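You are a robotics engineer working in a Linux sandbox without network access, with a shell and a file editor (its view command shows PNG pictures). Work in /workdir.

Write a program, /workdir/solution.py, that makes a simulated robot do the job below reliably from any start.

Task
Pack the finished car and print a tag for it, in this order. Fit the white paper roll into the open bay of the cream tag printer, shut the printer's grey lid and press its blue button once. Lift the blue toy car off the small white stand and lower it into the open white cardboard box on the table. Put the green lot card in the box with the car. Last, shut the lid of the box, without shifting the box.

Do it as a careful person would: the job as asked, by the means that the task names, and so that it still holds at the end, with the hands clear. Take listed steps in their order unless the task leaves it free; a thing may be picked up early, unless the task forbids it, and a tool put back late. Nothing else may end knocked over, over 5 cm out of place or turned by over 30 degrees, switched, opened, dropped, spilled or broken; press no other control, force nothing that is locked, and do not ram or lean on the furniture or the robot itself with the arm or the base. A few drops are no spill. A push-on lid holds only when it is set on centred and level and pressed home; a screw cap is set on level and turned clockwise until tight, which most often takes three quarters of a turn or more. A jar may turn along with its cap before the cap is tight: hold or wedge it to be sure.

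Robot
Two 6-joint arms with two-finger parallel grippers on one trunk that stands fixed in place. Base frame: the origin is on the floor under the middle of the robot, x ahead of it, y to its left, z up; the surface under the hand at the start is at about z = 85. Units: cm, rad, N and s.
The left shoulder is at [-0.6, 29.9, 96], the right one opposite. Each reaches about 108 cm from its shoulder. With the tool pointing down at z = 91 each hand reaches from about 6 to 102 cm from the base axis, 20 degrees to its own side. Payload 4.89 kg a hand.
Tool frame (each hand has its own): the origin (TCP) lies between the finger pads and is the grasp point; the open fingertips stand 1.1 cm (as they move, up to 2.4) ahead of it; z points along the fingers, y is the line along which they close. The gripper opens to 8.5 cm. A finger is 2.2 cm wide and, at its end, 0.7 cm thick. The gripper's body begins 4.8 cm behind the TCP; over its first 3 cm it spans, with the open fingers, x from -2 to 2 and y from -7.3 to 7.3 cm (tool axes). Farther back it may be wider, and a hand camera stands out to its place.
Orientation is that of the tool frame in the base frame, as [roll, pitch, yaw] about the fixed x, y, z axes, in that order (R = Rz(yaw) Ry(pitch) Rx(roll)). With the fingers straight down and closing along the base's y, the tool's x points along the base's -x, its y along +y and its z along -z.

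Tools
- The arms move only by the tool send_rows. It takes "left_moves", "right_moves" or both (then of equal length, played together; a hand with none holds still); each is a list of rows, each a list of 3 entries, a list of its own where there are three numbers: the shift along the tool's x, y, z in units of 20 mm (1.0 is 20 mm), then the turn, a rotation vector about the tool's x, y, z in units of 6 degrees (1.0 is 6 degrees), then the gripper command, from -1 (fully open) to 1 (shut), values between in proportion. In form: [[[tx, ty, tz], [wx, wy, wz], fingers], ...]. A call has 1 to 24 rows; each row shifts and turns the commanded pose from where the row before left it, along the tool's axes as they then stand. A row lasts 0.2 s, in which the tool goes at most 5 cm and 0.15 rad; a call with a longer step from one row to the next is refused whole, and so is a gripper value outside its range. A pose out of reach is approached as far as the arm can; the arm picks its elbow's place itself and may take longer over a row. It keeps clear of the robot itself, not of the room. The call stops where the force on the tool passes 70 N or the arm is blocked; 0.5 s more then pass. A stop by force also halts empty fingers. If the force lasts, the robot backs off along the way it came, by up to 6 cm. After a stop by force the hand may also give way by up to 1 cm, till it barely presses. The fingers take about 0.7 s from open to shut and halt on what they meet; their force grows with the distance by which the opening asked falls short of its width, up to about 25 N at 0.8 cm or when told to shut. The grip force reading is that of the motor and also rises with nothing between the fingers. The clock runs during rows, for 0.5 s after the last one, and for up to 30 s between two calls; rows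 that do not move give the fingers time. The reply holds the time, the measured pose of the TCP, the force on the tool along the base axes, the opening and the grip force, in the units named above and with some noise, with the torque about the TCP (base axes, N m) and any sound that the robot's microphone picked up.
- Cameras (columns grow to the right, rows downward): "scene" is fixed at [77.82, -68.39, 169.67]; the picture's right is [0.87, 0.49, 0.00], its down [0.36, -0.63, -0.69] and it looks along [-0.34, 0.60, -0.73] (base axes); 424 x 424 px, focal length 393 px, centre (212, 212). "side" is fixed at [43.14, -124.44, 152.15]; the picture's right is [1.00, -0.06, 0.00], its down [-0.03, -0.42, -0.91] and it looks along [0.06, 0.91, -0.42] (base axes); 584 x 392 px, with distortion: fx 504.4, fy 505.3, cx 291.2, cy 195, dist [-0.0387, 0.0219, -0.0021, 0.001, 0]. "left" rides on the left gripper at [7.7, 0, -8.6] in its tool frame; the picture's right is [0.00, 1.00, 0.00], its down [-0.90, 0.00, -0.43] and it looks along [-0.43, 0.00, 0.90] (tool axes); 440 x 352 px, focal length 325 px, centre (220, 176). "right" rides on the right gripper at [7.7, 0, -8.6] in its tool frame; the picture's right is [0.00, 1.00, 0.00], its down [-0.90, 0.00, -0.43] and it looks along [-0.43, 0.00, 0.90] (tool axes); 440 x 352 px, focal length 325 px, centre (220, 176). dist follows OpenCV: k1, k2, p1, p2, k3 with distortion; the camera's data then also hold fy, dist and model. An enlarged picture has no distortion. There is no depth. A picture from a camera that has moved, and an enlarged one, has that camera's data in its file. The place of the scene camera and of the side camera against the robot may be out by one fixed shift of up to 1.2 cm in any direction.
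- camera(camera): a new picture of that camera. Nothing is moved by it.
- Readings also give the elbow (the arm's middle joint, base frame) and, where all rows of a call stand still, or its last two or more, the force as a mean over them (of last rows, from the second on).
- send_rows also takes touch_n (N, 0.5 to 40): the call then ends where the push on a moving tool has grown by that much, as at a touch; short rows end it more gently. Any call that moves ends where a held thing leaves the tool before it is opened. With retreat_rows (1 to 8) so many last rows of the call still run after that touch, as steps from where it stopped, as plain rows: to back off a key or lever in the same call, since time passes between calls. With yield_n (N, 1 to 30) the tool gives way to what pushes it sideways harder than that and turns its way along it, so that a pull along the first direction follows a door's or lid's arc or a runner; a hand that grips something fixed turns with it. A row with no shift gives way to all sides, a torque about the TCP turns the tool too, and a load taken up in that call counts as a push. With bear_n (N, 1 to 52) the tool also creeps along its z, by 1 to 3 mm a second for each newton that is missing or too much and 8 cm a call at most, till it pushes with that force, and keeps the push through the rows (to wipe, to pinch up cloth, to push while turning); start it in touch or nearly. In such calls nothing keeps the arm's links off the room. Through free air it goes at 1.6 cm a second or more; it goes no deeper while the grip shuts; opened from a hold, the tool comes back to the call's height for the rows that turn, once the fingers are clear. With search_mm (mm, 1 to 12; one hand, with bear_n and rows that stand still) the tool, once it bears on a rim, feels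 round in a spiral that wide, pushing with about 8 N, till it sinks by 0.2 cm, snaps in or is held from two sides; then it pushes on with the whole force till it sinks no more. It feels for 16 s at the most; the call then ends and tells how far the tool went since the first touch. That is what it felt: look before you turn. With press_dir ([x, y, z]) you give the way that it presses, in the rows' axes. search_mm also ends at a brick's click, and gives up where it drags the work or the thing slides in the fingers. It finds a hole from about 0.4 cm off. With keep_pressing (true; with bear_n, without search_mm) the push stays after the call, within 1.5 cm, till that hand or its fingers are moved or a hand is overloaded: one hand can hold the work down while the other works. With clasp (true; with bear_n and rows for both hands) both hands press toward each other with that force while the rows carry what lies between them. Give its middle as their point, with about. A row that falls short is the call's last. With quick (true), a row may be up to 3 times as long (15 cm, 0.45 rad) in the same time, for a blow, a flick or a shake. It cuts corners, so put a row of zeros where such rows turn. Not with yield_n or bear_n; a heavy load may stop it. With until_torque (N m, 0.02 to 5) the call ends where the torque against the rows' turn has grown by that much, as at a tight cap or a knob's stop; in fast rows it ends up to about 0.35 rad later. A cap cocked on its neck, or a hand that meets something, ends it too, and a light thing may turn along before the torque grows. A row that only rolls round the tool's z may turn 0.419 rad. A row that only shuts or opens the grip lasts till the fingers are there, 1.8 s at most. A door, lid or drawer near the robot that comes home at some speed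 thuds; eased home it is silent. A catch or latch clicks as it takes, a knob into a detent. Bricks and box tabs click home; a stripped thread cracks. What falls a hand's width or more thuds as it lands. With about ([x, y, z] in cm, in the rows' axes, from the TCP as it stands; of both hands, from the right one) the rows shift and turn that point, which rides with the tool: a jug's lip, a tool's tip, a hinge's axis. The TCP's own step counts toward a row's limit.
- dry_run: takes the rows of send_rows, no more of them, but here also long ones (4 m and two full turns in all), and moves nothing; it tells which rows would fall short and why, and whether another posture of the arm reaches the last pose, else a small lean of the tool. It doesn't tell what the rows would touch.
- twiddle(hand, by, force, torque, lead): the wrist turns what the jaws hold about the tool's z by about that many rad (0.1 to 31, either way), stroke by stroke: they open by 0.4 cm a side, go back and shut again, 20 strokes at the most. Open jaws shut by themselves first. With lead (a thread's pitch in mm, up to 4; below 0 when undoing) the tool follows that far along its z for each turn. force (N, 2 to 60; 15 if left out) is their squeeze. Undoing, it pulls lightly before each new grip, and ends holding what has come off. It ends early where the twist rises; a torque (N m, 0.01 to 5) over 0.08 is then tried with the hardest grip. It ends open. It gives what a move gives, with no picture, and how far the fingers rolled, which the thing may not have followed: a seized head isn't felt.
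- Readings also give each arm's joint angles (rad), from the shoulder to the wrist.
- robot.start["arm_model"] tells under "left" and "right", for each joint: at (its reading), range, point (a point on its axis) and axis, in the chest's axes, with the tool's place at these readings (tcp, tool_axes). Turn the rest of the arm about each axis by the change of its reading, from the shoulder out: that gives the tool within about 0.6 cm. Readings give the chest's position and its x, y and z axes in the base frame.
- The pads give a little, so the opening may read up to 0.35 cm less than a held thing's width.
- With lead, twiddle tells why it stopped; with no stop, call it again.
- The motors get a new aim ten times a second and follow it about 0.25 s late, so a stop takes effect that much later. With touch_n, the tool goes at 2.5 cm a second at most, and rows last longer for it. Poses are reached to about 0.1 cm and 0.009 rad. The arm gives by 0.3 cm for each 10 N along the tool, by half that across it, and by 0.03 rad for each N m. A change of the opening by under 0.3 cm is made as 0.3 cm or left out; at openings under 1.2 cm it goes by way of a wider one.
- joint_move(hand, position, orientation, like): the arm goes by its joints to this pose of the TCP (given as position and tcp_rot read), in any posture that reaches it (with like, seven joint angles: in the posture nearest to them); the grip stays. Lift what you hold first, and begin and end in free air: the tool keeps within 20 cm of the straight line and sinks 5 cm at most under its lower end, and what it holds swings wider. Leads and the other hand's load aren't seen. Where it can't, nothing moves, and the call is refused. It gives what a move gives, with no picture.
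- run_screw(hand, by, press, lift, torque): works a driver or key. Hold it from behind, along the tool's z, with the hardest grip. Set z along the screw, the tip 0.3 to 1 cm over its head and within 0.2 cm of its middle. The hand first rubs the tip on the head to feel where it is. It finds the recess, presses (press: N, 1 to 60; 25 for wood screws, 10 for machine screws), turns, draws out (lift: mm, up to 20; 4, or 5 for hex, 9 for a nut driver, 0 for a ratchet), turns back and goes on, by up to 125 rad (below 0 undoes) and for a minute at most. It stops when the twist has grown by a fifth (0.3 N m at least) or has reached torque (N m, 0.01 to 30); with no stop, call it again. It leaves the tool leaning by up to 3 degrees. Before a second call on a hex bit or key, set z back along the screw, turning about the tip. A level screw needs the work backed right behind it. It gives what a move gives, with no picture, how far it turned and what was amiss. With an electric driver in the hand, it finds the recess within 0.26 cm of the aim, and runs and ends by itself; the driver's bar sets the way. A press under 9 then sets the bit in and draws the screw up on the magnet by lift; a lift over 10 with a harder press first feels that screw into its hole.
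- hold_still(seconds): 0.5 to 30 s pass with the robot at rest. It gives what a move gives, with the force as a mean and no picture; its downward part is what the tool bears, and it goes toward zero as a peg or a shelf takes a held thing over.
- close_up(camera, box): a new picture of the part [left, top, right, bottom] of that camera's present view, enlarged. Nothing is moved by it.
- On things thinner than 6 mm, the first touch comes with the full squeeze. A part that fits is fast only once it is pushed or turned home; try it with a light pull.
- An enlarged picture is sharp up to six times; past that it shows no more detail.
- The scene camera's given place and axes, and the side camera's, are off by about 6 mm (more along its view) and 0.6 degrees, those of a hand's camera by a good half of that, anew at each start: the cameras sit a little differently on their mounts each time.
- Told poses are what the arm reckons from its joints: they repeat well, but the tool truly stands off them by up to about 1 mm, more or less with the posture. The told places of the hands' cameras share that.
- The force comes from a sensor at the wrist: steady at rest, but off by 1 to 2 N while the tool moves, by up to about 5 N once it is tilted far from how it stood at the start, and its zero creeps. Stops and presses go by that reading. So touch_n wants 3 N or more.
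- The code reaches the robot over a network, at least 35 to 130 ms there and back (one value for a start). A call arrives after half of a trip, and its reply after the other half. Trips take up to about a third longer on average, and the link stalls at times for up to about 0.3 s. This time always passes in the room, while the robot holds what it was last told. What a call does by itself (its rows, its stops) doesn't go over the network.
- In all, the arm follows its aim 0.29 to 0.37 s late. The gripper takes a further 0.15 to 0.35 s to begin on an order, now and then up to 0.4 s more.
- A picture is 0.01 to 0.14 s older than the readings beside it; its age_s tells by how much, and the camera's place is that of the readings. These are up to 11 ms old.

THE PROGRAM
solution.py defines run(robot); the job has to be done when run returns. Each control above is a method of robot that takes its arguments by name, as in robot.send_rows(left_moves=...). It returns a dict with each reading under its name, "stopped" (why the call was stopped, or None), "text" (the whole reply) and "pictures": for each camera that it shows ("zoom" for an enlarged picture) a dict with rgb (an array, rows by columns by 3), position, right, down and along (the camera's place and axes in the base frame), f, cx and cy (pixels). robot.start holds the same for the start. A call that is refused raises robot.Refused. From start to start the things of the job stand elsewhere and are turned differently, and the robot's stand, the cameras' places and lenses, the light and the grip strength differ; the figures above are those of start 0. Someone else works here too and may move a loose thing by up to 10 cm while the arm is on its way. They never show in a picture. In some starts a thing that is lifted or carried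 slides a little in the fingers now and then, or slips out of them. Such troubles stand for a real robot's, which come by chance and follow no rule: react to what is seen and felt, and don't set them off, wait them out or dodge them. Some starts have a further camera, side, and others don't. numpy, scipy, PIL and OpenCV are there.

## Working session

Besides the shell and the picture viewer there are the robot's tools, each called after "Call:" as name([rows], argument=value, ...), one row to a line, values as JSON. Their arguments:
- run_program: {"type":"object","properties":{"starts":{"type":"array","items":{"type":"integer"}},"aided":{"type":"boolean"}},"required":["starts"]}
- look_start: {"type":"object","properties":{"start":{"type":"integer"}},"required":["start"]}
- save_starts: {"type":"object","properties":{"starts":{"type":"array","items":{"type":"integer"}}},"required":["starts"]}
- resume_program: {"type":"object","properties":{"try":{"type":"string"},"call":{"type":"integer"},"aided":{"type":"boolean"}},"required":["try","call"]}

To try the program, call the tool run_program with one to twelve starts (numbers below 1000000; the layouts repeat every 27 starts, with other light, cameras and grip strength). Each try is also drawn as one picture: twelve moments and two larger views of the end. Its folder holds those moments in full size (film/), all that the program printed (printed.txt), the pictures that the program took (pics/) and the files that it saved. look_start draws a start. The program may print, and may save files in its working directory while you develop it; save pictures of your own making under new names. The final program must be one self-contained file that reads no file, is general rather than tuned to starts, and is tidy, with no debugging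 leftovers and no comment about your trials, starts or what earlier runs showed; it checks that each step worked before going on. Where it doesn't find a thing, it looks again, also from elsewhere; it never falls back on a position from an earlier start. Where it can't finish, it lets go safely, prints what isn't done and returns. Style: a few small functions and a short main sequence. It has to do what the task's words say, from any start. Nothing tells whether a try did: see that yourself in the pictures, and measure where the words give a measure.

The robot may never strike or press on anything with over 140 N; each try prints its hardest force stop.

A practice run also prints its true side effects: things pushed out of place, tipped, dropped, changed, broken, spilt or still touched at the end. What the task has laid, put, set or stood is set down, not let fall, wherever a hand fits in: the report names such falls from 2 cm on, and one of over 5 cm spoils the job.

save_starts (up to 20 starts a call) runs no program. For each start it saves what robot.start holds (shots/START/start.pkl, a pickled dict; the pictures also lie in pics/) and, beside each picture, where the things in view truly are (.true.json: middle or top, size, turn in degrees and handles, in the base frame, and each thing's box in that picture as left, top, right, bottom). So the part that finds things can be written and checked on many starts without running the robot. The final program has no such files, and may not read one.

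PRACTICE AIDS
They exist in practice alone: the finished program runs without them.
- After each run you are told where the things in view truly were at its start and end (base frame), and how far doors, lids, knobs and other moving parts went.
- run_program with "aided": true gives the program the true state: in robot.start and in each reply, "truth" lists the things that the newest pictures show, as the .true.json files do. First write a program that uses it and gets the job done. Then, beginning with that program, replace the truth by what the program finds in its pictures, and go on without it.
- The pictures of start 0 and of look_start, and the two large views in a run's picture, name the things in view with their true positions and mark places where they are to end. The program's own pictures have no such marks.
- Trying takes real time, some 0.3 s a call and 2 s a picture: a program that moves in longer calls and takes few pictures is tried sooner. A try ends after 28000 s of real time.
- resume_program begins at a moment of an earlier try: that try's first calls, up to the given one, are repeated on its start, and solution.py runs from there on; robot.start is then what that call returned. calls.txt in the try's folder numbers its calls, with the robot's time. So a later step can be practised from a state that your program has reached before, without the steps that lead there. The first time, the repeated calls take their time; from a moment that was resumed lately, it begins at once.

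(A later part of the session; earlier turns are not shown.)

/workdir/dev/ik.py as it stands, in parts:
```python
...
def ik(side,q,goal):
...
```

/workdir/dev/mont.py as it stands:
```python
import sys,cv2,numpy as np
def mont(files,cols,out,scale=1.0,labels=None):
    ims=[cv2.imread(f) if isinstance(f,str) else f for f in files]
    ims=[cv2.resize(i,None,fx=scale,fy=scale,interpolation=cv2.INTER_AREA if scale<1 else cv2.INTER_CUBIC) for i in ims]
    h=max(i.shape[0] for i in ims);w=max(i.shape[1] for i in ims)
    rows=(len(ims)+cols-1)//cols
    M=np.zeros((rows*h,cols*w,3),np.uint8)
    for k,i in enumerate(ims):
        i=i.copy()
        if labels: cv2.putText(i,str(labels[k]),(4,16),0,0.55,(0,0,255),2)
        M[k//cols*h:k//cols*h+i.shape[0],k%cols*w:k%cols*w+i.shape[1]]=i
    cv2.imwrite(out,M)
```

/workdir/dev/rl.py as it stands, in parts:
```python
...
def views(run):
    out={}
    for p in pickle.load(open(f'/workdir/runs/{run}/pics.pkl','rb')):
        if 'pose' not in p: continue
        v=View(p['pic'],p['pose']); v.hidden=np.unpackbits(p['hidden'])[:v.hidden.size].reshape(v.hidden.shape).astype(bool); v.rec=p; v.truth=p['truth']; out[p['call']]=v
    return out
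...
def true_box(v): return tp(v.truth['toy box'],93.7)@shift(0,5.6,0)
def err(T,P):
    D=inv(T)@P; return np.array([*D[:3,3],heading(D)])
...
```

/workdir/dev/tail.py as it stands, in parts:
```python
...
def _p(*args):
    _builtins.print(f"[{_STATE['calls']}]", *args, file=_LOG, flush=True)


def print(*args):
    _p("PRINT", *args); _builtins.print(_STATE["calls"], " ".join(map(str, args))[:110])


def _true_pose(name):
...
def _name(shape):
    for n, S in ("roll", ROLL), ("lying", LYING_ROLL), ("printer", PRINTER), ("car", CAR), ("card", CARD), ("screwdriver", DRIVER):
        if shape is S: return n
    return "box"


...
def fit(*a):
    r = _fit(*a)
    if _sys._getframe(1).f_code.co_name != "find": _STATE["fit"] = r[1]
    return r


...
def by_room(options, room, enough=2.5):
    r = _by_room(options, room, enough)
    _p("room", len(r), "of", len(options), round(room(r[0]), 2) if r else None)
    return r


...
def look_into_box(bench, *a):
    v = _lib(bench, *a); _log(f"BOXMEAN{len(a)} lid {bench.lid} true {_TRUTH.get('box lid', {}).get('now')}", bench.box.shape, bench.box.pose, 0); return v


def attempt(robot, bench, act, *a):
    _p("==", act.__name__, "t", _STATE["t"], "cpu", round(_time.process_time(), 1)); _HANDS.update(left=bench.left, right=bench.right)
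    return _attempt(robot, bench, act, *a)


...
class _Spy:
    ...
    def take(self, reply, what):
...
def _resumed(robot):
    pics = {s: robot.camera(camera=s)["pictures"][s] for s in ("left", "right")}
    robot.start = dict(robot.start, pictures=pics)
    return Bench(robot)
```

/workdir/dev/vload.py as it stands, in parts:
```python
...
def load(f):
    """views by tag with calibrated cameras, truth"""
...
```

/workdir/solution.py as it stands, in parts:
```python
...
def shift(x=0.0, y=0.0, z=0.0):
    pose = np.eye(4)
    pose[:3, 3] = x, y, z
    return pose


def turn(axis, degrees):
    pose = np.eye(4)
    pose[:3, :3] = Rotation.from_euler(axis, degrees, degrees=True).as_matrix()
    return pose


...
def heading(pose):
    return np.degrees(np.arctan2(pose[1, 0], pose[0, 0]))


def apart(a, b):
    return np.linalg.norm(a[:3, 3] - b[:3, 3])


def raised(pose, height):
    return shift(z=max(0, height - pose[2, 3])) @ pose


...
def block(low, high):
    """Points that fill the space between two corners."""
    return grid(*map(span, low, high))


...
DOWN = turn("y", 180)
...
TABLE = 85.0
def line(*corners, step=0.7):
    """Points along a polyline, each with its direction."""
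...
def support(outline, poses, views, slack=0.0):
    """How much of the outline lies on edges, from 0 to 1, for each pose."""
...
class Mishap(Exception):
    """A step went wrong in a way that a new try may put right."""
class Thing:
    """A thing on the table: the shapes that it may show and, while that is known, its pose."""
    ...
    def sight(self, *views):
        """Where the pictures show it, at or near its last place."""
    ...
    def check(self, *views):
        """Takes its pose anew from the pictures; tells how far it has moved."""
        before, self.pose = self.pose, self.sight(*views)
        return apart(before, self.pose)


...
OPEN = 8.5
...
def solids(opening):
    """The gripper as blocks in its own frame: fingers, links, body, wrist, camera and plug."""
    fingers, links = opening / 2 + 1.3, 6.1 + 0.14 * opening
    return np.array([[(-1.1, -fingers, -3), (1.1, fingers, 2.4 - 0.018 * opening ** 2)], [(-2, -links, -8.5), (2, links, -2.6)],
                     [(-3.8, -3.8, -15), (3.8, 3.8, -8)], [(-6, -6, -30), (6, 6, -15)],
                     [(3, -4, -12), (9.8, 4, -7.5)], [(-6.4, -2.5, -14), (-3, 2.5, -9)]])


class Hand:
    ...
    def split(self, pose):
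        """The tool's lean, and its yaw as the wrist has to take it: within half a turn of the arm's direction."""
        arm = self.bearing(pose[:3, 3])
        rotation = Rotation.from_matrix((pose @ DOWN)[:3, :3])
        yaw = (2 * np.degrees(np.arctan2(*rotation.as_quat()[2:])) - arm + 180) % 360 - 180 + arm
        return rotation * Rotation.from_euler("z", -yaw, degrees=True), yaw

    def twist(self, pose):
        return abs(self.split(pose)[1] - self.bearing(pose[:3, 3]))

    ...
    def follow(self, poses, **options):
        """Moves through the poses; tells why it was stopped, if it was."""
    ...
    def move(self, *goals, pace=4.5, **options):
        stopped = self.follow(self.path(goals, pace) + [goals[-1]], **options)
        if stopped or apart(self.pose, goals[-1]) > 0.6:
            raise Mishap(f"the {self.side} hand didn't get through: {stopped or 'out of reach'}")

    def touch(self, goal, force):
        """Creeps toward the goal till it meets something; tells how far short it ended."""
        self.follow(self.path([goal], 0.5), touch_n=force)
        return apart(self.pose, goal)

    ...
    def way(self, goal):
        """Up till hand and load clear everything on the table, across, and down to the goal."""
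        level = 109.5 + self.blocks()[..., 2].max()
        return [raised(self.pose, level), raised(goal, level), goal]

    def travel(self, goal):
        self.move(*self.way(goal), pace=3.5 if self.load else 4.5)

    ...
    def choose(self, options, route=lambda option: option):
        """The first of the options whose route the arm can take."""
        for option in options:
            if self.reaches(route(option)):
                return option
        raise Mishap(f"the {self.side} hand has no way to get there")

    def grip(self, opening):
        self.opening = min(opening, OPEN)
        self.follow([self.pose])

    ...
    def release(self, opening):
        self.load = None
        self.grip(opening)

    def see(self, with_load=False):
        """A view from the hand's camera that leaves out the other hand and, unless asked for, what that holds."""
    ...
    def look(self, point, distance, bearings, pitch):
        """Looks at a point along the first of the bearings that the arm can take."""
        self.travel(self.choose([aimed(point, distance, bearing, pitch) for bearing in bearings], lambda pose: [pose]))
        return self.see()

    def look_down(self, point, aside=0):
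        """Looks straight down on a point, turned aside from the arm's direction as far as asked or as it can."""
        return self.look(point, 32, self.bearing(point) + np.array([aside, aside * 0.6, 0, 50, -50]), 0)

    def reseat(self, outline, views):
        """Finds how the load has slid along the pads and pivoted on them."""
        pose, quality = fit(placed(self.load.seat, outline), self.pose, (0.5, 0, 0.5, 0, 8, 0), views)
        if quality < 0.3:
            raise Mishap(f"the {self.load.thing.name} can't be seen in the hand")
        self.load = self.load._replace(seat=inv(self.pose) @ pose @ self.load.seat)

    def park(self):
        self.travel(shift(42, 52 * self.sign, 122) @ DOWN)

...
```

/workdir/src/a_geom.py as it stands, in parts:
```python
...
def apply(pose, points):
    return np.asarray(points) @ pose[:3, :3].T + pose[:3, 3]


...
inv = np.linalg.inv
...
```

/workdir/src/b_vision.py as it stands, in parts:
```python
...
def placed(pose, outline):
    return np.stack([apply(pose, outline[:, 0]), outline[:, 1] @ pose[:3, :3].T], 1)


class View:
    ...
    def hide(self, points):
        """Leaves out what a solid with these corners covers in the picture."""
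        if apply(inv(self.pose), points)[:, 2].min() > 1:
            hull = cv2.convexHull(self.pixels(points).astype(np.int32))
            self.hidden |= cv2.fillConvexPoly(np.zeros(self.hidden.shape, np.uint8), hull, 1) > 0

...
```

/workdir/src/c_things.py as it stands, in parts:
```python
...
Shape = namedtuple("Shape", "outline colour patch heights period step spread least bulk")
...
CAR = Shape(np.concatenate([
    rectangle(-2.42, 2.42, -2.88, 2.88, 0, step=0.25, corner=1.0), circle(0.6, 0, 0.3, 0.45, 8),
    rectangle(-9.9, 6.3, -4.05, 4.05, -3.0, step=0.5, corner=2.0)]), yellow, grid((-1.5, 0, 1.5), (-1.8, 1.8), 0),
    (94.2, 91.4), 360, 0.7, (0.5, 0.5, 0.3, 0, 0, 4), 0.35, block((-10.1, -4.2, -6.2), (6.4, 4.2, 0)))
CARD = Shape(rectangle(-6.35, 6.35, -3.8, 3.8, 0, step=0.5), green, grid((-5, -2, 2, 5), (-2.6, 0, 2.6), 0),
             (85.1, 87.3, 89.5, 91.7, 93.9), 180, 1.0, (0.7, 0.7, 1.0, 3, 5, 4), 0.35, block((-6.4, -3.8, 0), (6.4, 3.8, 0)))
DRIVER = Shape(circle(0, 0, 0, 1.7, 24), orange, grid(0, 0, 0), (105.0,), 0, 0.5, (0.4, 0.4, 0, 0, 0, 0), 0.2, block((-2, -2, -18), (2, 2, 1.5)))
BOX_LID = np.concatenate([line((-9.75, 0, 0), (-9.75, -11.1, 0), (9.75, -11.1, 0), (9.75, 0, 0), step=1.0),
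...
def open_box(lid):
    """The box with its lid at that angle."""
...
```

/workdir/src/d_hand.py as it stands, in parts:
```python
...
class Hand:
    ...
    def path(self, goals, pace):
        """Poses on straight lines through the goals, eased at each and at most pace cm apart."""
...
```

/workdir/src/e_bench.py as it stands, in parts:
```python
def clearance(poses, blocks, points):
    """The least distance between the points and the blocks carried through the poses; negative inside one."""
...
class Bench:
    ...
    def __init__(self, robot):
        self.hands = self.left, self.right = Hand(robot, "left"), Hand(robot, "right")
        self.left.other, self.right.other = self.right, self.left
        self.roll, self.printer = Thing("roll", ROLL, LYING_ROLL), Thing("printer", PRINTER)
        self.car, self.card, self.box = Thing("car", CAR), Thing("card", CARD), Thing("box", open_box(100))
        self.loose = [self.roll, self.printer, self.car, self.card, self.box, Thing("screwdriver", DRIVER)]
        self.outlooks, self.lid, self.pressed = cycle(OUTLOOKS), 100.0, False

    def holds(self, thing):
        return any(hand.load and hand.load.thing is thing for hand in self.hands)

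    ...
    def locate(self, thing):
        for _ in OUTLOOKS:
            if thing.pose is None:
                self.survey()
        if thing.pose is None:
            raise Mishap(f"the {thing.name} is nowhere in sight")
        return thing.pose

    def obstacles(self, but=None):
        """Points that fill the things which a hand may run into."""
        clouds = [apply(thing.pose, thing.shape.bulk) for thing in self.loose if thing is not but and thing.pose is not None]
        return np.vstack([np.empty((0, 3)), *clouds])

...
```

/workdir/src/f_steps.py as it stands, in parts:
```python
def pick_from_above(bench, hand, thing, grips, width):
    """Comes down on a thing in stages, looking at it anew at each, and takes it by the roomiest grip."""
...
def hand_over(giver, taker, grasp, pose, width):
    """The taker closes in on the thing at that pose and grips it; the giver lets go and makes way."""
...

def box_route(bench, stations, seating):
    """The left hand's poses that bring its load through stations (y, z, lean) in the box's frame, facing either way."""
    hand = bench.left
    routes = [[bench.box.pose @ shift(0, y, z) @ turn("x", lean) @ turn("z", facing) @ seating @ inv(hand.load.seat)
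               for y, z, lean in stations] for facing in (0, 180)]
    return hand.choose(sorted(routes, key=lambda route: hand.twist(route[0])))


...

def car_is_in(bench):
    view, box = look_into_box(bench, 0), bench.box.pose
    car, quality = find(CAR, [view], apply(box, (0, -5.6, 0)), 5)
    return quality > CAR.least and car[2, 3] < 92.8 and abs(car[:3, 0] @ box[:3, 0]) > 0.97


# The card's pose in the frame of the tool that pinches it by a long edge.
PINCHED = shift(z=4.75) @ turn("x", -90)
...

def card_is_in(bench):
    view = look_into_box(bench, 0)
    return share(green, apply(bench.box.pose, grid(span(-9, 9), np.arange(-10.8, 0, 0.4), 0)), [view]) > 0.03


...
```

```bash
cd /workdir && cat > dev/reseat_eval.py <<'E'
import os,re
exec(open('/workdir/dev/rl.py').read())
N={'car':('toy car',(-1.87,0,-2.7),CAR),'card':('lot card',(0,0,0),CARD)}
for d in sorted(glob.glob('/workdir/runs/02[45]_start*')):
    V=views(os.path.basename(d)); log=open(d+'/log.txt').read()
    for c,n in re.findall(r'\[(\d+)\] reseat (car|card) ',log):
        c=int(c); own,w=V[c-1],V[c]; name,mid,S=N[n]
        H,seat=own.rec['hand_pose'],own.rec['seat']; true=np.array(w.truth[name]['centre'])
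        box=true_box(w)
        h=w.hidden.copy(); b=apply(H@seat,S.bulk); w.hide(b)
        seen,q=fit(open_box(100).outline,box,(.56,.56,0,0,0,2.8),[w]); w.hidden=h; w.fields={0:w.fields[0]}
        out=[]
        P0=w.pose
        for P in (P0,box@inv(seen)@P0):
            w.pose=P
            pose,quality=fit(placed(seat,S.outline),H,(0.5,0,0.5,0,8,0),[own,w])
            e=(apply(pose@seat,mid)-true)@H[:3,:3]; out.append(f"{e[0]:5.2f} {e[2]:5.2f} q{quality:.2f}")
        e=(apply(H@seat,mid)-true)@H[:3,:3]
        print(os.path.basename(d),n,f"prior {e[0]:5.2f} {e[2]:5.2f} |",' | '.join(out),'box',err(box,seen)[[0,1,3]],round(q,2))
E
python3 dev/reseat_eval.py
```

```text
024_start14 car prior -0.24 -0.09 |  0.00 -0.34 q0.47 | -0.00 -0.34 q0.48 box [-0.14  0.21  0.15] 0.7
024_start14 card prior -0.13  0.12 | -0.04 -0.01 q0.48 |  0.00 -0.04 q0.48 box [ 0.06  0.04 -0.17] 0.61
024_start15 car prior  0.08 -0.21 | -0.05  0.03 q0.50 | -0.03 -0.00 q0.52 box [-0.28  0.41 -0.55] 0.64
024_start15 card prior -0.14  0.32 | -0.25 -0.61 q0.70 |  0.29  0.33 q0.74 box [-0.21  0.5   0.01] 0.77
024_start25 car prior -0.06 -0.07 |  0.20 -0.28 q0.40 |  0.20 -0.27 q0.39 box [-0.05  0.29  0.07] 0.64
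024_start25 card prior -0.18  0.11 | -0.08 -0.03 q0.65 |  0.15  0.35 q0.66 box [-0.04  0.34  0.17] 0.84
025_start22 car prior  0.27 -0.14 | -0.12  0.09 q0.42 | -0.30  0.15 q0.43 box [ 0.11  0.09 -0.41] 0.59
025_start26 car prior -0.11  0.07 | -0.11  0.07 q0.42 | -0.09  0.06 q0.43 box [ 0.28  0.54 -1.09] 0.53
025_start26 card prior -0.08  0.02 |  0.12  0.07 q0.69 | -0.21 -0.04 q0.67 box [ 0.33  0.21 -0.9 ] 0.52
025_start29 car prior  0.14 -0.25 | -0.10 -0.11 q0.44 | -0.10 -0.11 q0.45 box [ 0.38 -0.21  0.48] 0.53
025_start29 card prior -0.21  0.51 | -0.13 -0.27 q0.64 | -0.12 -0.13 q0.63 box [ 0.07 -0.32  0.18] 0.38
025_start31 car prior  0.22 -0.28 | -0.05 -0.11 q0.47 | -0.05 -0.11 q0.47 box [ 0.08  0.   -0.01] 0.55
025_start31 card prior -0.49 -0.29 | -0.13 -0.06 q0.68 |  0.29 -0.01 q0.65 box [-0.28 -0.08 -0.96] 0.43
025_start32 car prior  0.18 -0.21 | -0.23  0.14 q0.49 | -0.06 -0.05 q0.46 box [ 0.4  -0.06 -0.3 ] 0.56
025_start32 card prior -0.37 -0.29 | -0.11  0.48 q0.61 |  0.04  0.19 q0.62 box [ 0.46  0.51 -0.39] 0.5
025_start36 car prior  0.22 -0.12 | -0.16  0.05 q0.45 | -0.21  0.12 q0.44 box [-0.1   0.12  0.03] 0.63
025_start36 card prior -0.05  0.11 | -0.06  0.10 q0.61 | -0.05  0.06 q0.61 box [ 0.11  0.09 -0.42] 0.49
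025_start37 car prior -0.15  0.13 | -0.12  0.03 q0.54 | -0.15  0.07 q0.53 box [-0.26  0.09 -0.16] 0.56
025_start37 card prior -0.60 -0.32 |  0.11  0.12 q0.58 |  0.10  0.55 q0.57 box [-0.25  0.3   0.22] 0.71
025_start39 car prior  0.22 -0.21 |  0.25 -0.33 q0.44 |  0.10 -0.19 q0.45 box [-0.11 -0.07 -0.1 ] 0.6
025_start39 card prior -0.23 -0.30 |  0.17  0.28 q0.73 | -0.08  0.06 q0.72 box [-0.12 -0.06 -0.35] 0.77
```

```bash
cd /workdir && for s in 29 32 36 39 26 37 31; do echo "## $s"; sed -n '/== pack_car /,$p' runs/025_start$s/log.txt | grep -E "==|TRUTH toy box|touch short|BOXMEAN2|share" | cut -c1-130 | sed 's/cpu.*//' | tr '\n' '|' | sed 's/box q 0.00 at \[[^]]*\]//g; s/  */ /g'; echo; done
```

```text
## 29
[67] == pack_car t 135.9 |[76] BOXMEAN2 lid 100.0 true 100.0 178 err [ 0.1 -0.03 -0. ] 0.7|[100] touch short 1.18|[108] == pack_card t 227.7 |[117] BOXMEAN2 lid 100.0 true 100.5 178 err [ 0.16 -0.01 -0. ] -0.1|[161] touch short 0.15|[162] t=365.5 TRUTH toy box [41.8, -1.3, 89.3] by 0.6 yaw 178.0 tilt 0 now None|[169] share green 0.124|[169] == shut_box t 384.2 |[176] touch short 1.0|[181] share pale 0.994|[181] share blue 0.0|
## 32
[67] == pack_car t 132.1 |[76] BOXMEAN2 lid 100.0 true 100.0 -87 err [ 0.1 0.02 -0. ] -0.2|[100] touch short 1.02|[107] == pack_card t 216.1 |[116] BOXMEAN2 lid 100.0 true 100.2 -87 err [ 0.1 0.06 -0. ] -0.4|[160] touch short 0.04|[168] share green 0.096|[168] == shut_box t 369.7 |[175] touch short 0.97|[180] share pale 0.982|[180] share blue 0.0|
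## 36
[67] == pack_car t 131.2 |[76] BOXMEAN2 lid 100.0 true 100.0 -89 err [ 0.22 0.02 -0. ] -0.3|[100] touch short 1.14|[107] == pack_card t 214.0 |[116] BOXMEAN2 lid 100.0 true 100.3 -89 err [ 0.22 0.01 -0. ] -0.3|[160] touch short 0.07|[168] share green 0.085|[168] == shut_box t 364.7 |[175] touch short 0.97|[180] share pale 0.994|[180] share blue 0.0|
## 39
[67] == pack_car t 136.8 |[76] BOXMEAN2 lid 100.0 true 100.0 -65 err [ 0.14 0.06 -0. ] -0.1|[100] touch short 1.73|[107] == pack_card t 220.7 |[116] BOXMEAN2 lid 100.0 true 100.2 -65 err [ 0.12 0.02 -0. ] -0.1|[159] touch short 0.06|[166] share green 0.087|[166] == shut_box t 367.6 |[173] touch short 1.01|[179] share pale 1.0|[179] share blue 0.0|
## 26
[67] == pack_car t 133.7 |[76] BOXMEAN2 lid 100.0 true 100.0 111 err [-0.05 -0.13 -0. ] 0.3|[101] touch short 1.16|[109] == pack_card t 225.5 |[118] BOXMEAN2 lid 100.0 true 100.8 111 err [-0.02 -0. -0. ] -0.5|[161] touch short 0.07|[168] share green 0.124|[168] == shut_box t 372.2 |[175] touch short 0.96|[181] share pale 1.0|[181] share blue 0.0|
## 37
[67] == pack_car t 133.8 |[76] BOXMEAN2 lid 100.0 true 100.0 0 err [-0.02 0.02 -0. ] -0.6|[100] touch short 1.34|[108] == pack_card t 222.9 |[117] BOXMEAN2 lid 100.0 true 100.9 -0 err [-0.11 0.18 -0. ] -0.2|[161] touch short 0.06|[169] share green 0.12|[169] == shut_box t 377.0 |[176] touch short 0.93|[181] share pale 0.994|[181] share blue 0.0|
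## 31
[128] == pack_car t 232.5 |[137] BOXMEAN2 lid 100.0 true 100.0 170 err [-0.03 -0.05 -0. ] -0.7|[162] touch short 1.44|[170] == pack_card t 320.1 |[179] BOXMEAN2 lid 100.0 true 100.5 170 err [-0.08 -0.02 -0. ] -0.5|[222] touch short 0.03|[229] share green 0.107|[229] == shut_box t 468.1 |[236] touch short 0.95|[241] share pale 1.0|[241] share blue 0.0|
```

```bash
cd /workdir && cp -r src old/src025 && python3 - <<'E'
import re
p='src/f_steps.py'
s=open(p).read()
a=s.index("def box_route("); b=s.index("def car_is_in(")
s=s[:a]+'''def box_routes(bench, hand, stations, seating):
    """The hand's poses that bring its load through stations (y, z, lean) in the box's frame, facing either way."""
    routes = [[bench.box.pose @ shift(0, y, z) @ turn("x", lean) @ turn("z", facing) @ seating @ inv(hand.load.seat)
               for y, z, lean in stations] for facing in (0, 180)]
    return sorted(routes, key=lambda route: hand.twist(route[0]))


def lower_into_box(bench, hand, slants, *way_in):
    """Lowers a hand's load into the box, while the other watches from the side at one of the slants."""
    watcher, box = hand.other, bench.box.pose
    bearings = sorted(hand.sign * np.arange(45, 151, 15), key=lambda bearing: -np.cos(np.radians(bearing - heading(box) - slants)).max())
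    hand.travel(hand.choose(box_routes(bench, hand, *way_in))[0])
    watcher.look(apply(box, (0, -4, 4)), 44, bearings, 50)
    hand.reseat(hand.load.thing.shape.outline, [hand.see(), watcher.see(with_load=True)])
    route = hand.choose(box_routes(bench, hand, *way_in))
    for station in route[:2]:
        hand.move(station, pace=2)
        if apart(box, bench.box.sight(watcher.see())) > 1.3:
            raise Mishap("the box has moved")
    hand.move(*route[2:-1], pace=0.5, touch_n=5)
    if hand.touch(route[-1], 3) > 2:
        raise Mishap(f"the {hand.load.thing.name} doesn't go into the box")
    return route, -box[:3, 1]


def pack_car(bench):
    hand = bench.left
    bench.locate(bench.car)
    look_into_box(bench, -90, 90)
    pick_from_above(bench, hand, bench.car, [shift(-0.6, 0, 0.5) @ turn("z", yaw) @ DOWN for yaw in (0, 180)], 5.65)
    hand.move(raised(hand.pose, 116), pace=2.5)
    stations = (-8, 20.5, 10), (-7.1, 8, 10), (-6.9, 6.5, 10), (-6.9, 1.5, 10), (-6.4, -0.5, 3), (-6.4, -3.1, 3)
    route, outward = lower_into_box(bench, hand, (35, 145), stations, shift(x=1.85))
    hand.release(6.4)
    hand.move(shift(*0.3 * outward) @ shift(z=2) @ route[4], shift(*1.5 * outward) @ shift(z=1) @ route[3], shift(*2 * outward) @ route[0], pace=2)
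    hand.grip(OPEN)


'''+s[b:]
a=s.index("# The card's pose in the frame"); b=s.index("def card_is_in(")
s=s[:a]+'''# The card's pose in the frame of the tool that pinches the middle of a long edge.
PINCHED = shift(z=4.75) @ turn("x", -90)


def pinch(hand, card, side, along, slope, rise, opening):
    """Pinches the card's long edge on that side by its faces, sloping down to a point a little above it."""
    grasp = card.pose @ side @ shift(along, 1.9, rise) @ turn("x", slope - 90) @ DOWN @ shift(z=-2.4)
    hand.grip(opening)
    hand.travel(grasp @ shift(z=-6))
    if card.check(hand.see()) > 1:
        raise Mishap("the card has moved")
    hand.move(grasp, pace=0.5, touch_n=6)
    hand.take(card, grasp @ PINCHED @ shift(x=along), 0)
    hand.move(shift(z=10) @ hand.pose, pace=2)


def pick_card(bench):
    """The right hand pinches the card where it stands out over its rest; a fallen one is fetched from the table."""
    hand, card, middle = bench.right, bench.card, bench.locate(bench.card)[:3, 3]
    if middle[2] < TABLE + 5:
        return fetch_flat_card(bench, bench.left if middle[1] > 0 else bench.right)
    bench.rest.pose = card.pose
    card.check(hand.look(middle, 33, (60, 30, 90), 30), hand.look(middle, 33, (0, 30, -30), 5))
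    if card.pose[2, 3] < TABLE + 5:
        raise Mishap("the card has fallen")
    pinch(hand, card, turn("z", 180 * (card.pose[0, 1] < 0)), 0, 18, 1.3, 4)


def table_edge(hand):
    """How far ahead the table begins: at the first long straight edge beyond the robot's stand."""
    view, xs = hand.look_down((32, 25 * hand.sign, TABLE)), np.arange(21, 38, 0.2)
    edges = support(line((0, 15 * hand.sign, TABLE), (0, 35 * hand.sign, TABLE)), np.array([shift(x) for x in xs]), [view]) > 0.5
    if not edges.any():
        raise Mishap("the table's edge can't be seen")
    return xs[edges.argmax()]


def slide_card(bench, hand, edge):
    """Drags the flat card under the fingertips, by the roomiest way, till its end stands out over the table's edge."""
    card, points = bench.card, bench.obstacles(bench.card)
    x, y, z = card.pose[:3, 3]
    start, square = shift(x, y, z) @ turn("z", (heading(card.pose) + 90) % 180 - 90), turn("z", -10 * hand.sign)
    ways = [[start, shift(*bend, z) @ square, shift(edge + 2, spot, z) @ square] for spot in np.arange(35, 9, -5) * hand.sign
            for bend in ((edge + 6, spot), (x, spot), (edge + 6, y))]
    presses = [shift(x=2.5) @ turn("z", yaw) @ DOWN @ shift(z=-2) for yaw in (0, -90, 90)]
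    blocks = np.vstack([solids(5), [[(-3, -3, 0), (3, 3, 2)]]])
    routes = by_room([[stop @ press for stop in way] for way in ways for press in presses], lambda route: clearance(hand.path(route, 5), blocks, points), 5)
    route = hand.choose(routes)
    hand.grip(5)
    hand.travel(shift(z=2) @ route[0])
    hand.touch(shift(z=-2) @ route[0], 3)
    hand.follow(hand.path([shift(z=hand.pose[2, 3] - stop[2, 3]) @ stop for stop in route[1:]], 1.2), bear_n=4)
    hand.move(shift(z=4) @ hand.pose, pace=1.5)
    card.pose = route[-1] @ inv(route[0]) @ start
    hand.grip(OPEN)


def fetch_flat_card(bench, hand):
    """Slides the card out over the table's front edge and pinches it there, from the middle of the table outward."""
    card, edge = bench.card, table_edge(hand)
    card.check(hand.look_down(card.pose[:3, 3]))
    slide_card(bench, hand, edge)
    card.check(hand.look_down(card.pose[:3, 3] + (4, 0, 0)))
    side = turn("z", 180 * (card.pose[1, 1] * hand.sign > 0))
    corner = card.pose @ side @ shift(y=3.8)
    along = (edge - 2.8 - corner[0, 3]) / corner[0, 0]
    if abs(along) > 5.2:
        raise Mishap("the card doesn't stand out far enough")
    pinch(hand, card, side, along, 14, 1.7, 6)


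def hand_over_card(bench):
    """The right hand holds the card out level, and the left pinches its other long edge."""
    left, right = bench.left, bench.right
    right.travel(shift(52, -16, 126) @ turn("z", -135) @ turn("x", -90) @ DOWN)
    grasp = right.pose @ right.load.seat @ turn("x", 180) @ inv(PINCHED)
    left.travel(grasp @ shift(z=-9))
    hand_over(right, left, grasp, grasp @ PINCHED, 0)


def pack_card(bench):
    """Stands the card in the gap between the car and the wall that bears the hinge."""
    left, right = bench.hands
    way_in = ((-7, 9, 20), (-3, 2, 24), (-0.9, -2.5, 24), (-0.7, -4.5, 24), (-0.6, -7.1, 18)), turn("x", 90) @ shift(y=3.8)
    look_into_box(bench, 90, -90)
    left.park()
    if not bench.holds(bench.card):
        pick_card(bench)
    if right.load and not any(map(right.reaches, box_routes(bench, right, *way_in))):
        hand_over_card(bench)
    hand = left if left.load else right
    route, outward = lower_into_box(bench, hand, (55, 125, 235, 305), *way_in)
    hand.release(1.2)
    hand.move(shift(*outward) @ shift(z=0.5) @ route[3], shift(*2 * outward) @ route[0], pace=2)
    hand.grip(OPEN)


'''+s[b:]
open(p,'w').write(s)

p='src/e_bench.py'
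s=open(p).read()
s=s.replace('''        self.outlooks, self.lid''','''        self.rest = Thing("card's rest", CARD._replace(bulk=block((-4, -4, -6.5), (4, 4, 0))))
        self.outlooks, self.lid''')
s=s.replace("for thing in self.loose if thing is not but and","for thing in [*self.loose, self.rest] if thing is not but and")
open(p,'w').write(s)
E
cat > dev/exp_flat.py <<'E'


def _run(robot):
    bench = _resumed(robot)
    bench.loose = [bench.card, bench.box, bench.loose[-1]]
    attempt(robot, bench, lambda bench: None, lambda bench: True, None)
    bench.locate(bench.card)
    pack_card(bench)
    _p(card_is_in(bench))
E
cat src/*.py dev/tail.py dev/exp_flat.py > solution.py; python3 -c "
exec(open('/workdir/dev/ik.py').read().split('if __name__')[0])
P=shift(z=4.75) @ turn('x', -90)
g=shift(2,1.9,0)@turn('x',-90)@DOWN@shift(z=-2.4)
print(g, g@P@shift(x=2))"
```

```text
[[-1.   0.   0.   2. ]
 [-0.   0.  -1.   4.3]
 [-0.  -1.  -0.   0. ]
 [ 0.   0.   0.   1. ]] [[-1.  -0.   0.   0. ]
 [-0.   1.   0.  -0.5]
 [-0.   0.  -1.  -0. ]
 [ 0.   0.   0.   1. ]]
```

```bash
cd /workdir && python3 - <<'E'
p='src/f_steps.py'
s=open(p).read()
s=s.replace('''    grasp = card.pose @ side @ shift(along, 1.9, rise) @ turn("x", slope - 90) @ DOWN @ shift(z=-2.4)
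    hand.grip(opening)
''','''    pads = card.pose @ side @ shift(along, 1.9, rise) @ turn("x", slope - 90) @ DOWN @ shift(z=-2.4)
    grasp = pads @ turn("z", 90 + 90 * hand.sign)
    hand.grip(opening)
''')
s=s.replace("hand.take(card, grasp @ PINCHED @ shift(x=along), 0)","hand.take(card, pads @ PINCHED @ shift(x=along), 0)")
a=s.index("def slide_card("); b=s.index("def hand_over_card(")
s=s[:a]+'''def slide_card(bench, hand, edge):
    """Drags the flat card under the fingertips, by the roomiest way, till its end stands out over the table's edge."""
    def room(route):
        poses, inner = hand.path(route, 5), np.array([[(-5.4, -2.8, 0), (5.4, 2.8, 0)]])
        return min(clearance(poses, solids(5), points), clearance(poses @ inv(route[0]) @ card.pose, inner, points))

    card, points, (x, y, z) = bench.card, bench.obstacles(bench.card), bench.card.pose[:3, 3]
    start, square = card.pose @ turn("z", 180 * (card.pose[0, 0] < 0)), turn("z", -10 * hand.sign)
    routes = [[stop @ shift(x=2.5) @ turn("z", yaw) @ DOWN @ shift(z=-2) for stop in (start, shift(*bend, z) @ square, shift(edge + 2, spot, z) @ square)]
              for spot in np.arange(40, 9, -5) * hand.sign for bend in ((edge + 6, spot), (x, spot), (edge + 6, y)) for yaw in (0, -90, 90)]
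    route = hand.choose(by_room(routes, room, 3))
    hand.grip(5)
    hand.travel(shift(z=3) @ route[0])
    hand.touch(shift(z=-1) @ route[0], 3)
    hand.follow(hand.path([shift(z=hand.pose[2, 3] - stop[2, 3]) @ stop for stop in route[1:]], 1.2), bear_n=4)
    hand.move(shift(z=4) @ hand.pose, pace=1.5)
    hand.grip(OPEN)
    card.pose = route[-1] @ inv(route[0]) @ start


def fetch_flat_card(bench, hand):
    """Slides the card out over the table's front edge and pinches it there, reaching outward along the edge."""
    card, edge = bench.card, table_edge(hand)
    card.shape, card.pose = FLAT_CARD, shift(*card.pose[:2, 3], TABLE + 0.1) @ turn("z", heading(card.pose))
    card.check(hand.look_down(card.pose[:3, 3]))
    slide_card(bench, hand, edge)
    card.check(hand.look_down(card.pose[:3, 3] + (4, 0, 0)))
    side = turn("z", 180 * (card.pose[1, 1] * hand.sign > 0))
    border = card.pose @ side @ shift(y=3.8)
    along = (edge - 2.8 - border[0, 3]) / border[0, 0]
    if abs(along) > 5.2:
        raise Mishap("the card doesn't stand out far enough")
    pinch(hand, card, side, along, 14, 1.7, 6)


'''+s[b:]
open(p,'w').write(s)
p='src/c_things.py'
s=open(p).read()
s=s.replace('''DRIVER = Shape(''','''FLAT_CARD = CARD._replace(heights=(85.1,), spread=(0.7, 0.7, 0, 0, 0, 4))
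DRIVER = Shape(''')
open(p,'w').write(s)
p='dev/tail.py'
s=open(p).read()
s=s.replace('("card", CARD), ("screwdriver"','("card", CARD), ("card", FLAT_CARD), ("screwdriver"')
open(p,'w').write(s)
E
cat src/*.py dev/tail.py dev/exp_flat.py > solution.py
```

```text
(no output)
```

Call:
resume_program(try="025_start22", call=264, aided=true)

```text
start 22: the program ran to its end; ended at 613 s after 44 calls; force stops 0; side effects: none; picture: runs/029_start22/film.png
truly, at the start (base frame, cm): tag roll middle [35.9, -18.5, 88.0], turned 50.0 degrees; printer lid middle [89.1, -30.5, 98.4], turned to 80.0 degrees (shut 0.0, open 105.0); print button middle [77.5, -33.9, 93.5], slid to -0.0 (shut 0.0, open 0.3); toy car middle [58.7, 29.2, 91.5], turned -35.0 degrees; toy box middle [38.1, 2.2, 89.3], turned 10.0 degrees; lot card middle [39.0, -42.0, 91.7], turned -90.0 degrees; box lid middle [36.9, 8.7, 99.8], turned to 100.0 degrees (shut 0.0, open 150.0); direction switch middle [61.6, -16.5, 103.9], slid to -0.5 (shut -0.5, open 0.5); tape measure middle [39.0, -42.0, 88.3], turned -90.0 degrees; cordless screwdriver middle [63.5, -16.5, 97.5], turned -90.0 degrees; spare wheel middle [55.7, -30.3, 86.0], turned -47.0 degrees; parts tray middle [57.5, -29.5, 86.8], turned -88.0 degrees; spare wheel middle [55.8, -26.5, 86.0], turned -82.0 degrees; spare wheel middle [59.1, -32.2, 86.0], turned -71.0 degrees; spare wheel middle [59.3, -28.1, 86.0], turned -58.0 degrees; front right wheel middle [52.9, 27.3, 89.7], turned to 0.0 degrees (shut 0.0, open 360.0)
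truly, at the end (base frame, cm): tag roll middle [84.2, -30.5, 89.2], turned -179.0 degrees; printer lid middle [85.1, -30.5, 93.9], turned to -0.0 degrees (shut 0.0, open 105.0); print button middle [77.5, -33.9, 93.5], slid to -0.0 (shut 0.0, open 0.3); toy car middle [38.0, 1.4, 88.9], turned -80.0 degrees; toy box middle [38.2, 1.9, 89.3], turned 10.0 degrees; lot card middle [31.5, 42.5, 85.0], turned 1.0 degrees; box lid middle [37.1, 8.5, 99.8], turned to 100.8 degrees (shut 0.0, open 150.0); tape measure middle [39.0, -42.0, 88.3], turned -90.0 degrees; bench scale tare button middle [54.9, -59.0, 86.9], slid to -0.0 (shut 0.0, open 0.2); car roof middle [39.8, 1.7, 91.5], turned -80.0 degrees; car roof middle [56.0, 11.5, 85.3], turned -80.0 degrees; bench scale middle [63.5, -53.5, 85.9], turned -90.0 degrees; spare wheel middle [55.7, -30.3, 86.0], turned -47.0 degrees; direction switch middle [61.6, -16.5, 103.9], slid to -0.5 (shut -0.5, open 0.5); spare wheel middle [59.1, -32.2, 86.0], turned -71.0 degrees
truly, parts that move: printer lid turns from 0 (shut) to 105 (open) degrees: 80 at the start, -0 to 80 on the way, -0 at the end; print button slides from 0 (shut) to 3 (open) mm: -0 at the start, -0 to -0 on the way, -0 at the end; box lid turns from 0 (shut) to 150 (open) degrees: 100 at the start, 100 to 100.8 on the way, 100.8 at the end; direction switch slides from -5 (shut) to 5 (open) mm: -5 at the start, -5 to -5 on the way, -5 at the end; front right wheel turns from 0 (shut) to 360 (open) degrees: 0 at the start, 0 to 0.1 on the way, 0.1 at the end; bench scale tare button slides from 0 (shut) to 2 (open) mm: -0 at the start, -0 to -0 on the way, -0 at the end; start button slides from 0 (shut) to 3 (open) mm: -0 at the start, -0 to -0 on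 the way, -0 at the end; stop button slides from 0 (shut) to 3 (open) mm: -0 at the start, -0 to -0 on the way, -0 at the end
EXC 44 <run_path>.Mishap: the card doesn't stand out far enough
```

```bash
cd /workdir && cat runs/029_start22/log.txt | cut -c1-220 | tail -50
```

```text
[4] == <lambda> t 532.8 cpu 0.6
[18] find card q 0.85 at [42.32 47.95 85.14] 10 err [-0.17  0.08  0.14] -0.2
[18] find box q 0.44 at [36.98  7.68 93.7 ] 9 err [-0.2   0.31 -0.  ] -1.1
[18] find screwdriver q 0.43 at [ 63.53 -16.44 105.  ] 0 err [0.03 0.06 0.  ] 0.0
[22] check (other 0.66) box q 0.66 at [37.05  7.44 93.7 ] 9 err [-0.17  0.05 -0.  ] -0.7
[26] check (other 0.67) box q 0.67 at [37.29  7.46 93.7 ] 10 err [ 0.07  0.03 -0.  ] -0.4
[26] BOXMEAN2 lid 100.0 true 100.8 box q 0.00 at [37.17  7.45 93.7 ] 9 err [-0.05  0.04 -0.  ] -0.5
[34] check (other 0.87) card q 0.87 at [42.34 47.87 85.1 ] 9 err [-0.16 -0.01  0.1 ] -0.5
[34] room 44 of 63 22.69
[38] t=600.7 send_rows stopped=stopped in row 10 (left hand): TOUCH [] w=4.99,8.51
[38] touch short 0.98
[39] t=606.0 TRUTH lot card [31.5, 42.6, 85.0] by 12.2 yaw 1.0 tilt 180 now None
[44] check (other 0.75) card q 0.25 at [31.33 42.55 85.1 ] -179 err [-0.17  0.05  0.1 ] -0.4
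[44] Traceback (most recent call last):
  File "solution.py", line 1128, in run
    _run(_Spy(robot))
    ~~~~^^^^^^^^^^^^^
  File "solution.py", line 1146, in _run
    pack_card(bench)
    ~~~~~~~~~^^^^^^^
  File "solution.py", line 899, in pack_card
    pick_card(bench)
    ~~~~~~~~~^^^^^^^
  File "solution.py", line 831, in pick_card
    return fetch_flat_card(bench, bench.left if middle[1] > 0 else bench.right)
  File "solution.py", line 879, in fetch_flat_card
    raise Mishap("the card doesn't stand out far enough")
<run_path>.Mishap: the card doesn't stand out far enough

[44] end t 613.2
```

```bash
cd /workdir && cat > dev/exp_drag.py <<'E'


def _run(robot):
    bench = _resumed(robot)
    h = bench.left
    true = lambda: _true_pose("card")
    def drag(d, opening, bear, pace, tilt, yaw=0, spin=0):
        h.grip(opening)
        c = true()
        P = shift(*c[:2, 3], 85.1) @ turn("z", yaw) @ turn("y", tilt) @ DOWN @ shift(z=-2.4)
        h.move(shift(z=2.5) @ P)
        h.touch(shift(z=-1) @ P, 3)
        a = h.pose
        goal = shift(*d) @ shift(*a[:3, 3]) @ turn("z", spin) @ shift(*-a[:3, 3]) @ a
        h.follow(h.path([goal], pace), **(dict(bear_n=bear) if bear else {}))
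        b = h.pose
        r = robot.hold_still(seconds=0.5)
        h.move(shift(z=2.5) @ h.pose)
        robot.camera(camera="left")
        e = true()
        _p("DRAG", opening, bear, pace, tilt, yaw, "hand", (b - a)[:3, 3], "card", (e - c)[:3, 3], "spin", spin, round(heading(inv(c) @ e)), "F", r["left_contact_force"])
    h.travel(shift(42.5, 48, 95) @ DOWN)
    drag((-8, 0, 0), 5, 4, 1.2, 0)
    drag((8, 0, 0), 5, 2, 1.2, 0)
    drag((-8, 0, 0), 5, 12, 1.2, 0)
    drag((8, 0, 0), 5, 0, 1.2, 0)
    drag((-8, 0, 0), 5, 4, 0.4, 0)
    drag((8, 0, 0), 0, 4, 1.2, 0)
    drag((-8, 0, 0), 5, 4, 1.2, 25)
    drag((8, 0, 0), 5, 4, 1.2, 25)
    drag((0, 8, 0), 5, 4, 1.2, 0)
    drag((0, -8, 0), 5, 4, 1.2, 0, 0, 40)
E
cat src/*.py dev/tail.py dev/exp_drag.py > solution.py
```

```text
(no output)
```

Call:
resume_program(try="025_start22", call=264, aided=true)

```text
start 22: the program ran to its end; ended at 621 s after 61 calls; force stops 0; side effects: none; picture: runs/030_start22/film.png
truly, at the start (base frame, cm): tag roll middle [35.9, -18.5, 88.0], turned 50.0 degrees; printer lid middle [89.1, -30.5, 98.4], turned to 80.0 degrees (shut 0.0, open 105.0); print button middle [77.5, -33.9, 93.5], slid to -0.0 (shut 0.0, open 0.3); toy car middle [58.7, 29.2, 91.5], turned -35.0 degrees; toy box middle [38.1, 2.2, 89.3], turned 10.0 degrees; lot card middle [39.0, -42.0, 91.7], turned -90.0 degrees; box lid middle [36.9, 8.7, 99.8], turned to 100.0 degrees (shut 0.0, open 150.0); direction switch middle [61.6, -16.5, 103.9], slid to -0.5 (shut -0.5, open 0.5); tape measure middle [39.0, -42.0, 88.3], turned -90.0 degrees; cordless screwdriver middle [63.5, -16.5, 97.5], turned -90.0 degrees; spare wheel middle [55.7, -30.3, 86.0], turned -47.0 degrees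; parts tray middle [57.5, -29.5, 86.8], turned -88.0 degrees; spare wheel middle [55.8, -26.5, 86.0], turned -82.0 degrees; spare wheel middle [59.1, -32.2, 86.0], turned -71.0 degrees; spare wheel middle [59.3, -28.1, 86.0], turned -58.0 degrees; front right wheel middle [52.9, 27.3, 89.7], turned to 0.0 degrees (shut 0.0, open 360.0)
truly, at the end (base frame, cm): 
truly, parts that move: printer lid turns from 0 (shut) to 105 (open) degrees: 80 at the start, -0 to 80 on the way, -0 at the end; print button slides from 0 (shut) to 3 (open) mm: -0 at the start, -0 to -0 on the way, -0 at the end; box lid turns from 0 (shut) to 150 (open) degrees: 100 at the start, 100 to 100.8 on the way, 100.8 at the end; direction switch slides from -5 (shut) to 5 (open) mm: -5 at the start, -5 to -5 on the way, -5 at the end; front right wheel turns from 0 (shut) to 360 (open) degrees: 0 at the start, 0 to 0 on the way, 0 at the end; bench scale tare button slides from 0 (shut) to 2 (open) mm: -0 at the start, -0 to -0 on the way, -0 at the end; front left wheel turns from 0 (shut) to 360 (open) degrees: 0.1 at the start, 0.1 to 0.1 on the way, 0.1 at the end; front left wheel turns from 0 (shut) to 360 (open) degrees: 0.3 at the start, 0.3 to 0.3 on the way, 0.3 at the end
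EXC 61 <run_path>.Mishap: the left hand didn't get through: stopped in row 2 (left hand): the held thing left the tool; the commanded pose is now the measured one
```

```bash
cd /workdir && grep "DRAG\|Error\|Mishap" runs/030_start22/log.txt | cut -c1-220
```

```text
[12] DRAG 5 4 1.2 0 0 hand [-7.98 -0.06  0.01] card [-6.4  0.1  0. ] spin 0 1 F [1.5, 0.1, 3.0]
[19] DRAG 5 2 1.2 0 0 hand [ 8.    0.01 -0.03] card [4.7 0.3 0. ] spin 0 -1 F [-0.4, -0.3, 2.8]
[26] DRAG 5 12 1.2 0 0 hand [-7.75  0.08 -0.09] card [-6.7  0.3  0. ] spin 0 0 F [6.8, 0.2, 10.5]
[33] DRAG 5 0 1.2 0 0 hand [7.97 0.04 0.01] card [2.1 0.  0. ] spin 0 0 F [0.3, 0.2, 0.0]
[41] DRAG 5 4 0.4 0 0 hand [-8.    0.03 -0.03] card [-6.   0.2  0. ] spin 0 1 F [2.2, 0.2, 5.2]
[48] DRAG 0 4 1.2 0 0 hand [ 7.94 -0.01 -0.01] card [4.3 0.3 0. ] spin 0 0 F [-1.2, 0.6, 3.3]
[55] DRAG 5 4 1.2 25 0 hand [-7.85 -0.05  0.24] card [-1.5  0.1  0. ] spin 0 0 F [1.0, 0.2, -0.2]
    raise Mishap(f"the {self.side} hand didn't get through: {stopped or 'out of reach'}")
<run_path>.Mishap: the left hand didn't get through: stopped in row 2 (left hand): the held thing left the tool; the commanded pose is now the measured one
```

```bash
cd /workdir && python3 - <<'E'
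p='src/f_steps.py'
s=open(p).read()
a=s.index("def slide_card("); b=s.index("def hand_over_card(")
s=s[:a]+'''def drag_route(bench, hand, edge):
    """The fingertips' way with the flat card, to where its end stands out over the edge and the wrist has room."""
    def room(route):
        poses, wrist = hand.path(route, 5), shift(edge, route[-1][1, 3] - 22 * hand.sign, TABLE)
        return min(clearance(poses, solids(5), points), clearance([wrist], np.array([[(-9, -14, 12), (6, 14, 25)]]), points),
                   clearance(poses @ inv(route[0]) @ start, np.array([[(-5.4, -2.8, 0), (5.4, 2.8, 0)]]), points))

    card, points, (x, y, z) = bench.card.pose, bench.obstacles(bench.card), bench.card.pose[:3, 3]
    start, skew = card @ turn("z", 180 * (card[0, 0] < 0)), turn("z", -12 * hand.sign)
    ways = [[start, *(shift(*bend, z) @ skew for bend in bends), shift(edge + 2, spot, z) @ skew]
            for spot in sorted(np.arange(12, 43, 5) * hand.sign, key=lambda spot: abs(spot - y)) for bends in ([], [(x, spot)], [(edge + 6, y)])]
    presses = [shift(x=2) @ turn("z", yaw) @ DOWN @ shift(z=-2) for yaw in (0, -90, 90)]
    return hand.choose(by_room([[stop @ press for stop in way] for way in ways for press in presses], room))


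def slide_card(bench, hand, edge):
    """Drags the card there stroke by stroke, as it lags behind the fingertips."""
    card = bench.card
    card.shape, card.pose = FLAT_CARD, shift(*card.pose[:2, 3], TABLE + 0.1) @ turn("z", heading(card.pose))
    for _ in range(16):
        card.check(hand.look_down(card.pose[:3, 3]))
        route = drag_route(bench, hand, edge)
        if abs((route[-1] - route[0])[0, 3]) < 0.7 and apart(route[0], route[-1]) < 3 and route[0][:3, 0] @ route[-1][:3, 0] > 0.99:
            return
        hand.grip(5)
        hand.travel(shift(z=3) @ route[0])
        hand.touch(shift(z=-1) @ route[0], 3)
        hand.follow(hand.path([shift(z=hand.pose[2, 3] - stop[2, 3]) @ stop for stop in route[1:]], 1.2)[:14], bear_n=8)
        card.pose = shift(*(hand.pose - route[0])[:2, 3]) @ card.pose
    raise Mishap("the card doesn't follow the fingers")


def fetch_flat_card(bench, hand):
    """Slides the card out over the table's front edge and pinches it there, reaching outward along the edge."""
    card, edge = bench.card, table_edge(hand)
    slide_card(bench, hand, edge)
    side = turn("z", 180 * (card.pose[1, 1] * hand.sign > 0))
    border = card.pose @ side @ shift(y=3.8)
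    pinch(hand, card, side, (edge - 2.8 - border[0, 3]) / border[0, 0], 14, 1.7, 6)


'''+s[b:]
open(p,'w').write(s)
E
cat src/*.py dev/tail.py dev/exp_flat.py > solution.py
```

```text
(no output)
```

Call:
resume_program(try="025_start22", call=264, aided=true)

```text
start 22: the program ran to its end; ended at 590 s after 34 calls; force stops 0; side effects: none; picture: runs/031_start22/film.png
truly, at the start (base frame, cm): tag roll middle [35.9, -18.5, 88.0], turned 50.0 degrees; printer lid middle [89.1, -30.5, 98.4], turned to 80.0 degrees (shut 0.0, open 105.0); print button middle [77.5, -33.9, 93.5], slid to -0.0 (shut 0.0, open 0.3); toy car middle [58.7, 29.2, 91.5], turned -35.0 degrees; toy box middle [38.1, 2.2, 89.3], turned 10.0 degrees; lot card middle [39.0, -42.0, 91.7], turned -90.0 degrees; box lid middle [36.9, 8.7, 99.8], turned to 100.0 degrees (shut 0.0, open 150.0); direction switch middle [61.6, -16.5, 103.9], slid to -0.5 (shut -0.5, open 0.5); tape measure middle [39.0, -42.0, 88.3], turned -90.0 degrees; cordless screwdriver middle [63.5, -16.5, 97.5], turned -90.0 degrees; spare wheel middle [55.7, -30.3, 86.0], turned -47.0 degrees; parts tray middle [57.5, -29.5, 86.8], turned -88.0 degrees; spare wheel middle [55.8, -26.5, 86.0], turned -82.0 degrees; spare wheel middle [59.1, -32.2, 86.0], turned -71.0 degrees; spare wheel middle [59.3, -28.1, 86.0], turned -58.0 degrees; front right wheel middle [52.9, 27.3, 89.7], turned to 0.0 degrees (shut 0.0, open 360.0)
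truly, at the end (base frame, cm): tag roll middle [84.2, -30.5, 89.2], turned -179.0 degrees; printer lid middle [85.1, -30.5, 93.9], turned to -0.0 degrees (shut 0.0, open 105.0); print button middle [77.5, -33.9, 93.5], slid to -0.0 (shut 0.0, open 0.3); toy car middle [38.0, 1.4, 88.9], turned -80.0 degrees; toy box middle [38.2, 1.9, 89.3], turned 10.0 degrees; lot card middle [42.5, 47.9, 85.0], turned 10.0 degrees; box lid middle [37.1, 8.5, 99.8], turned to 100.8 degrees (shut 0.0, open 150.0); tape measure middle [39.0, -42.0, 88.3], turned -90.0 degrees; bench scale tare button middle [54.9, -59.0, 86.9], slid to -0.0 (shut 0.0, open 0.2); front left wheel middle [37.3, 82.5, 87.8], turned to 0.1 degrees (shut 0.0, open 360.0); car roof middle [43.2, 86.1, 93.3], turned -90.0 degrees; rear left wheel middle [63.3, 82.4, 92.1], turned to 0.3 degrees (shut 0.0, open 360.0); toy car middle [41.9, 86.2, 90.4], turned -90.0 degrees; bench scale middle [63.5, -53.5, 85.9], turned -90.0 degrees; toy car middle [58.0, 86.1, 93.0], turned -90.0 degrees; front left wheel middle [69.6, 82.3, 93.1], turned to 0.2 degrees (shut 0.0, open 360.0)
truly, parts that move: printer lid turns from 0 (shut) to 105 (open) degrees: 80 at the start, -0 to 80 on the way, -0 at the end; print button slides from 0 (shut) to 3 (open) mm: -0 at the start, -0 to -0 on the way, -0 at the end; box lid turns from 0 (shut) to 150 (open) degrees: 100 at the start, 100 to 100.8 on the way, 100.8 at the end; direction switch slides from -5 (shut) to 5 (open) mm: -5 at the start, -5 to -5 on the way, -5 at the end; front right wheel turns from 0 (shut) to 360 (open) degrees: 0 at the start, 0 to 0.1 on the way, 0.1 at the end; bench scale tare button slides from 0 (shut) to 2 (open) mm: -0 at the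 start, -0 to -0 on the way, -0 at the end; start button slides from 0 (shut) to 3 (open) mm: -0 at the start, -0 to -0 on the way, -0 at the end; stop button slides from 0 (shut) to 3 (open) mm: -0 at the start, -0 to -0 on the way, -0 at the end
EXC 34 <run_path>.Mishap: the left hand has no way to get there
```

```bash
cd /workdir && cat runs/031_start22/log.txt | cut -c1-200 | tail -n +8 | grep -v "^ " | tail -50
```

```text
[34] check (other 0.81) card q 0.81 at [42.35 47.88 85.1 ] 10 err [-0.15  0.    0.1 ] -0.4
[34] room 0 of 63 None
[34] , in _run
<run_path>.Mishap: the left hand has no way to get there

[34] end t 590.0
```

```bash
cd /workdir && sed -i 's/route\[-1\]\[1, 3\] - 22 \* hand.sign/route[-1][1, 3] - 14 * hand.sign/; s/\[\[(-9, -14, 12), (6, 14, 25)\]\]/[[(-9, -9, 12), (7, 9, 26)]]/' src/f_steps.py && cat src/*.py dev/tail.py dev/exp_flat.py > solution.py
```

```text
(no output)
```

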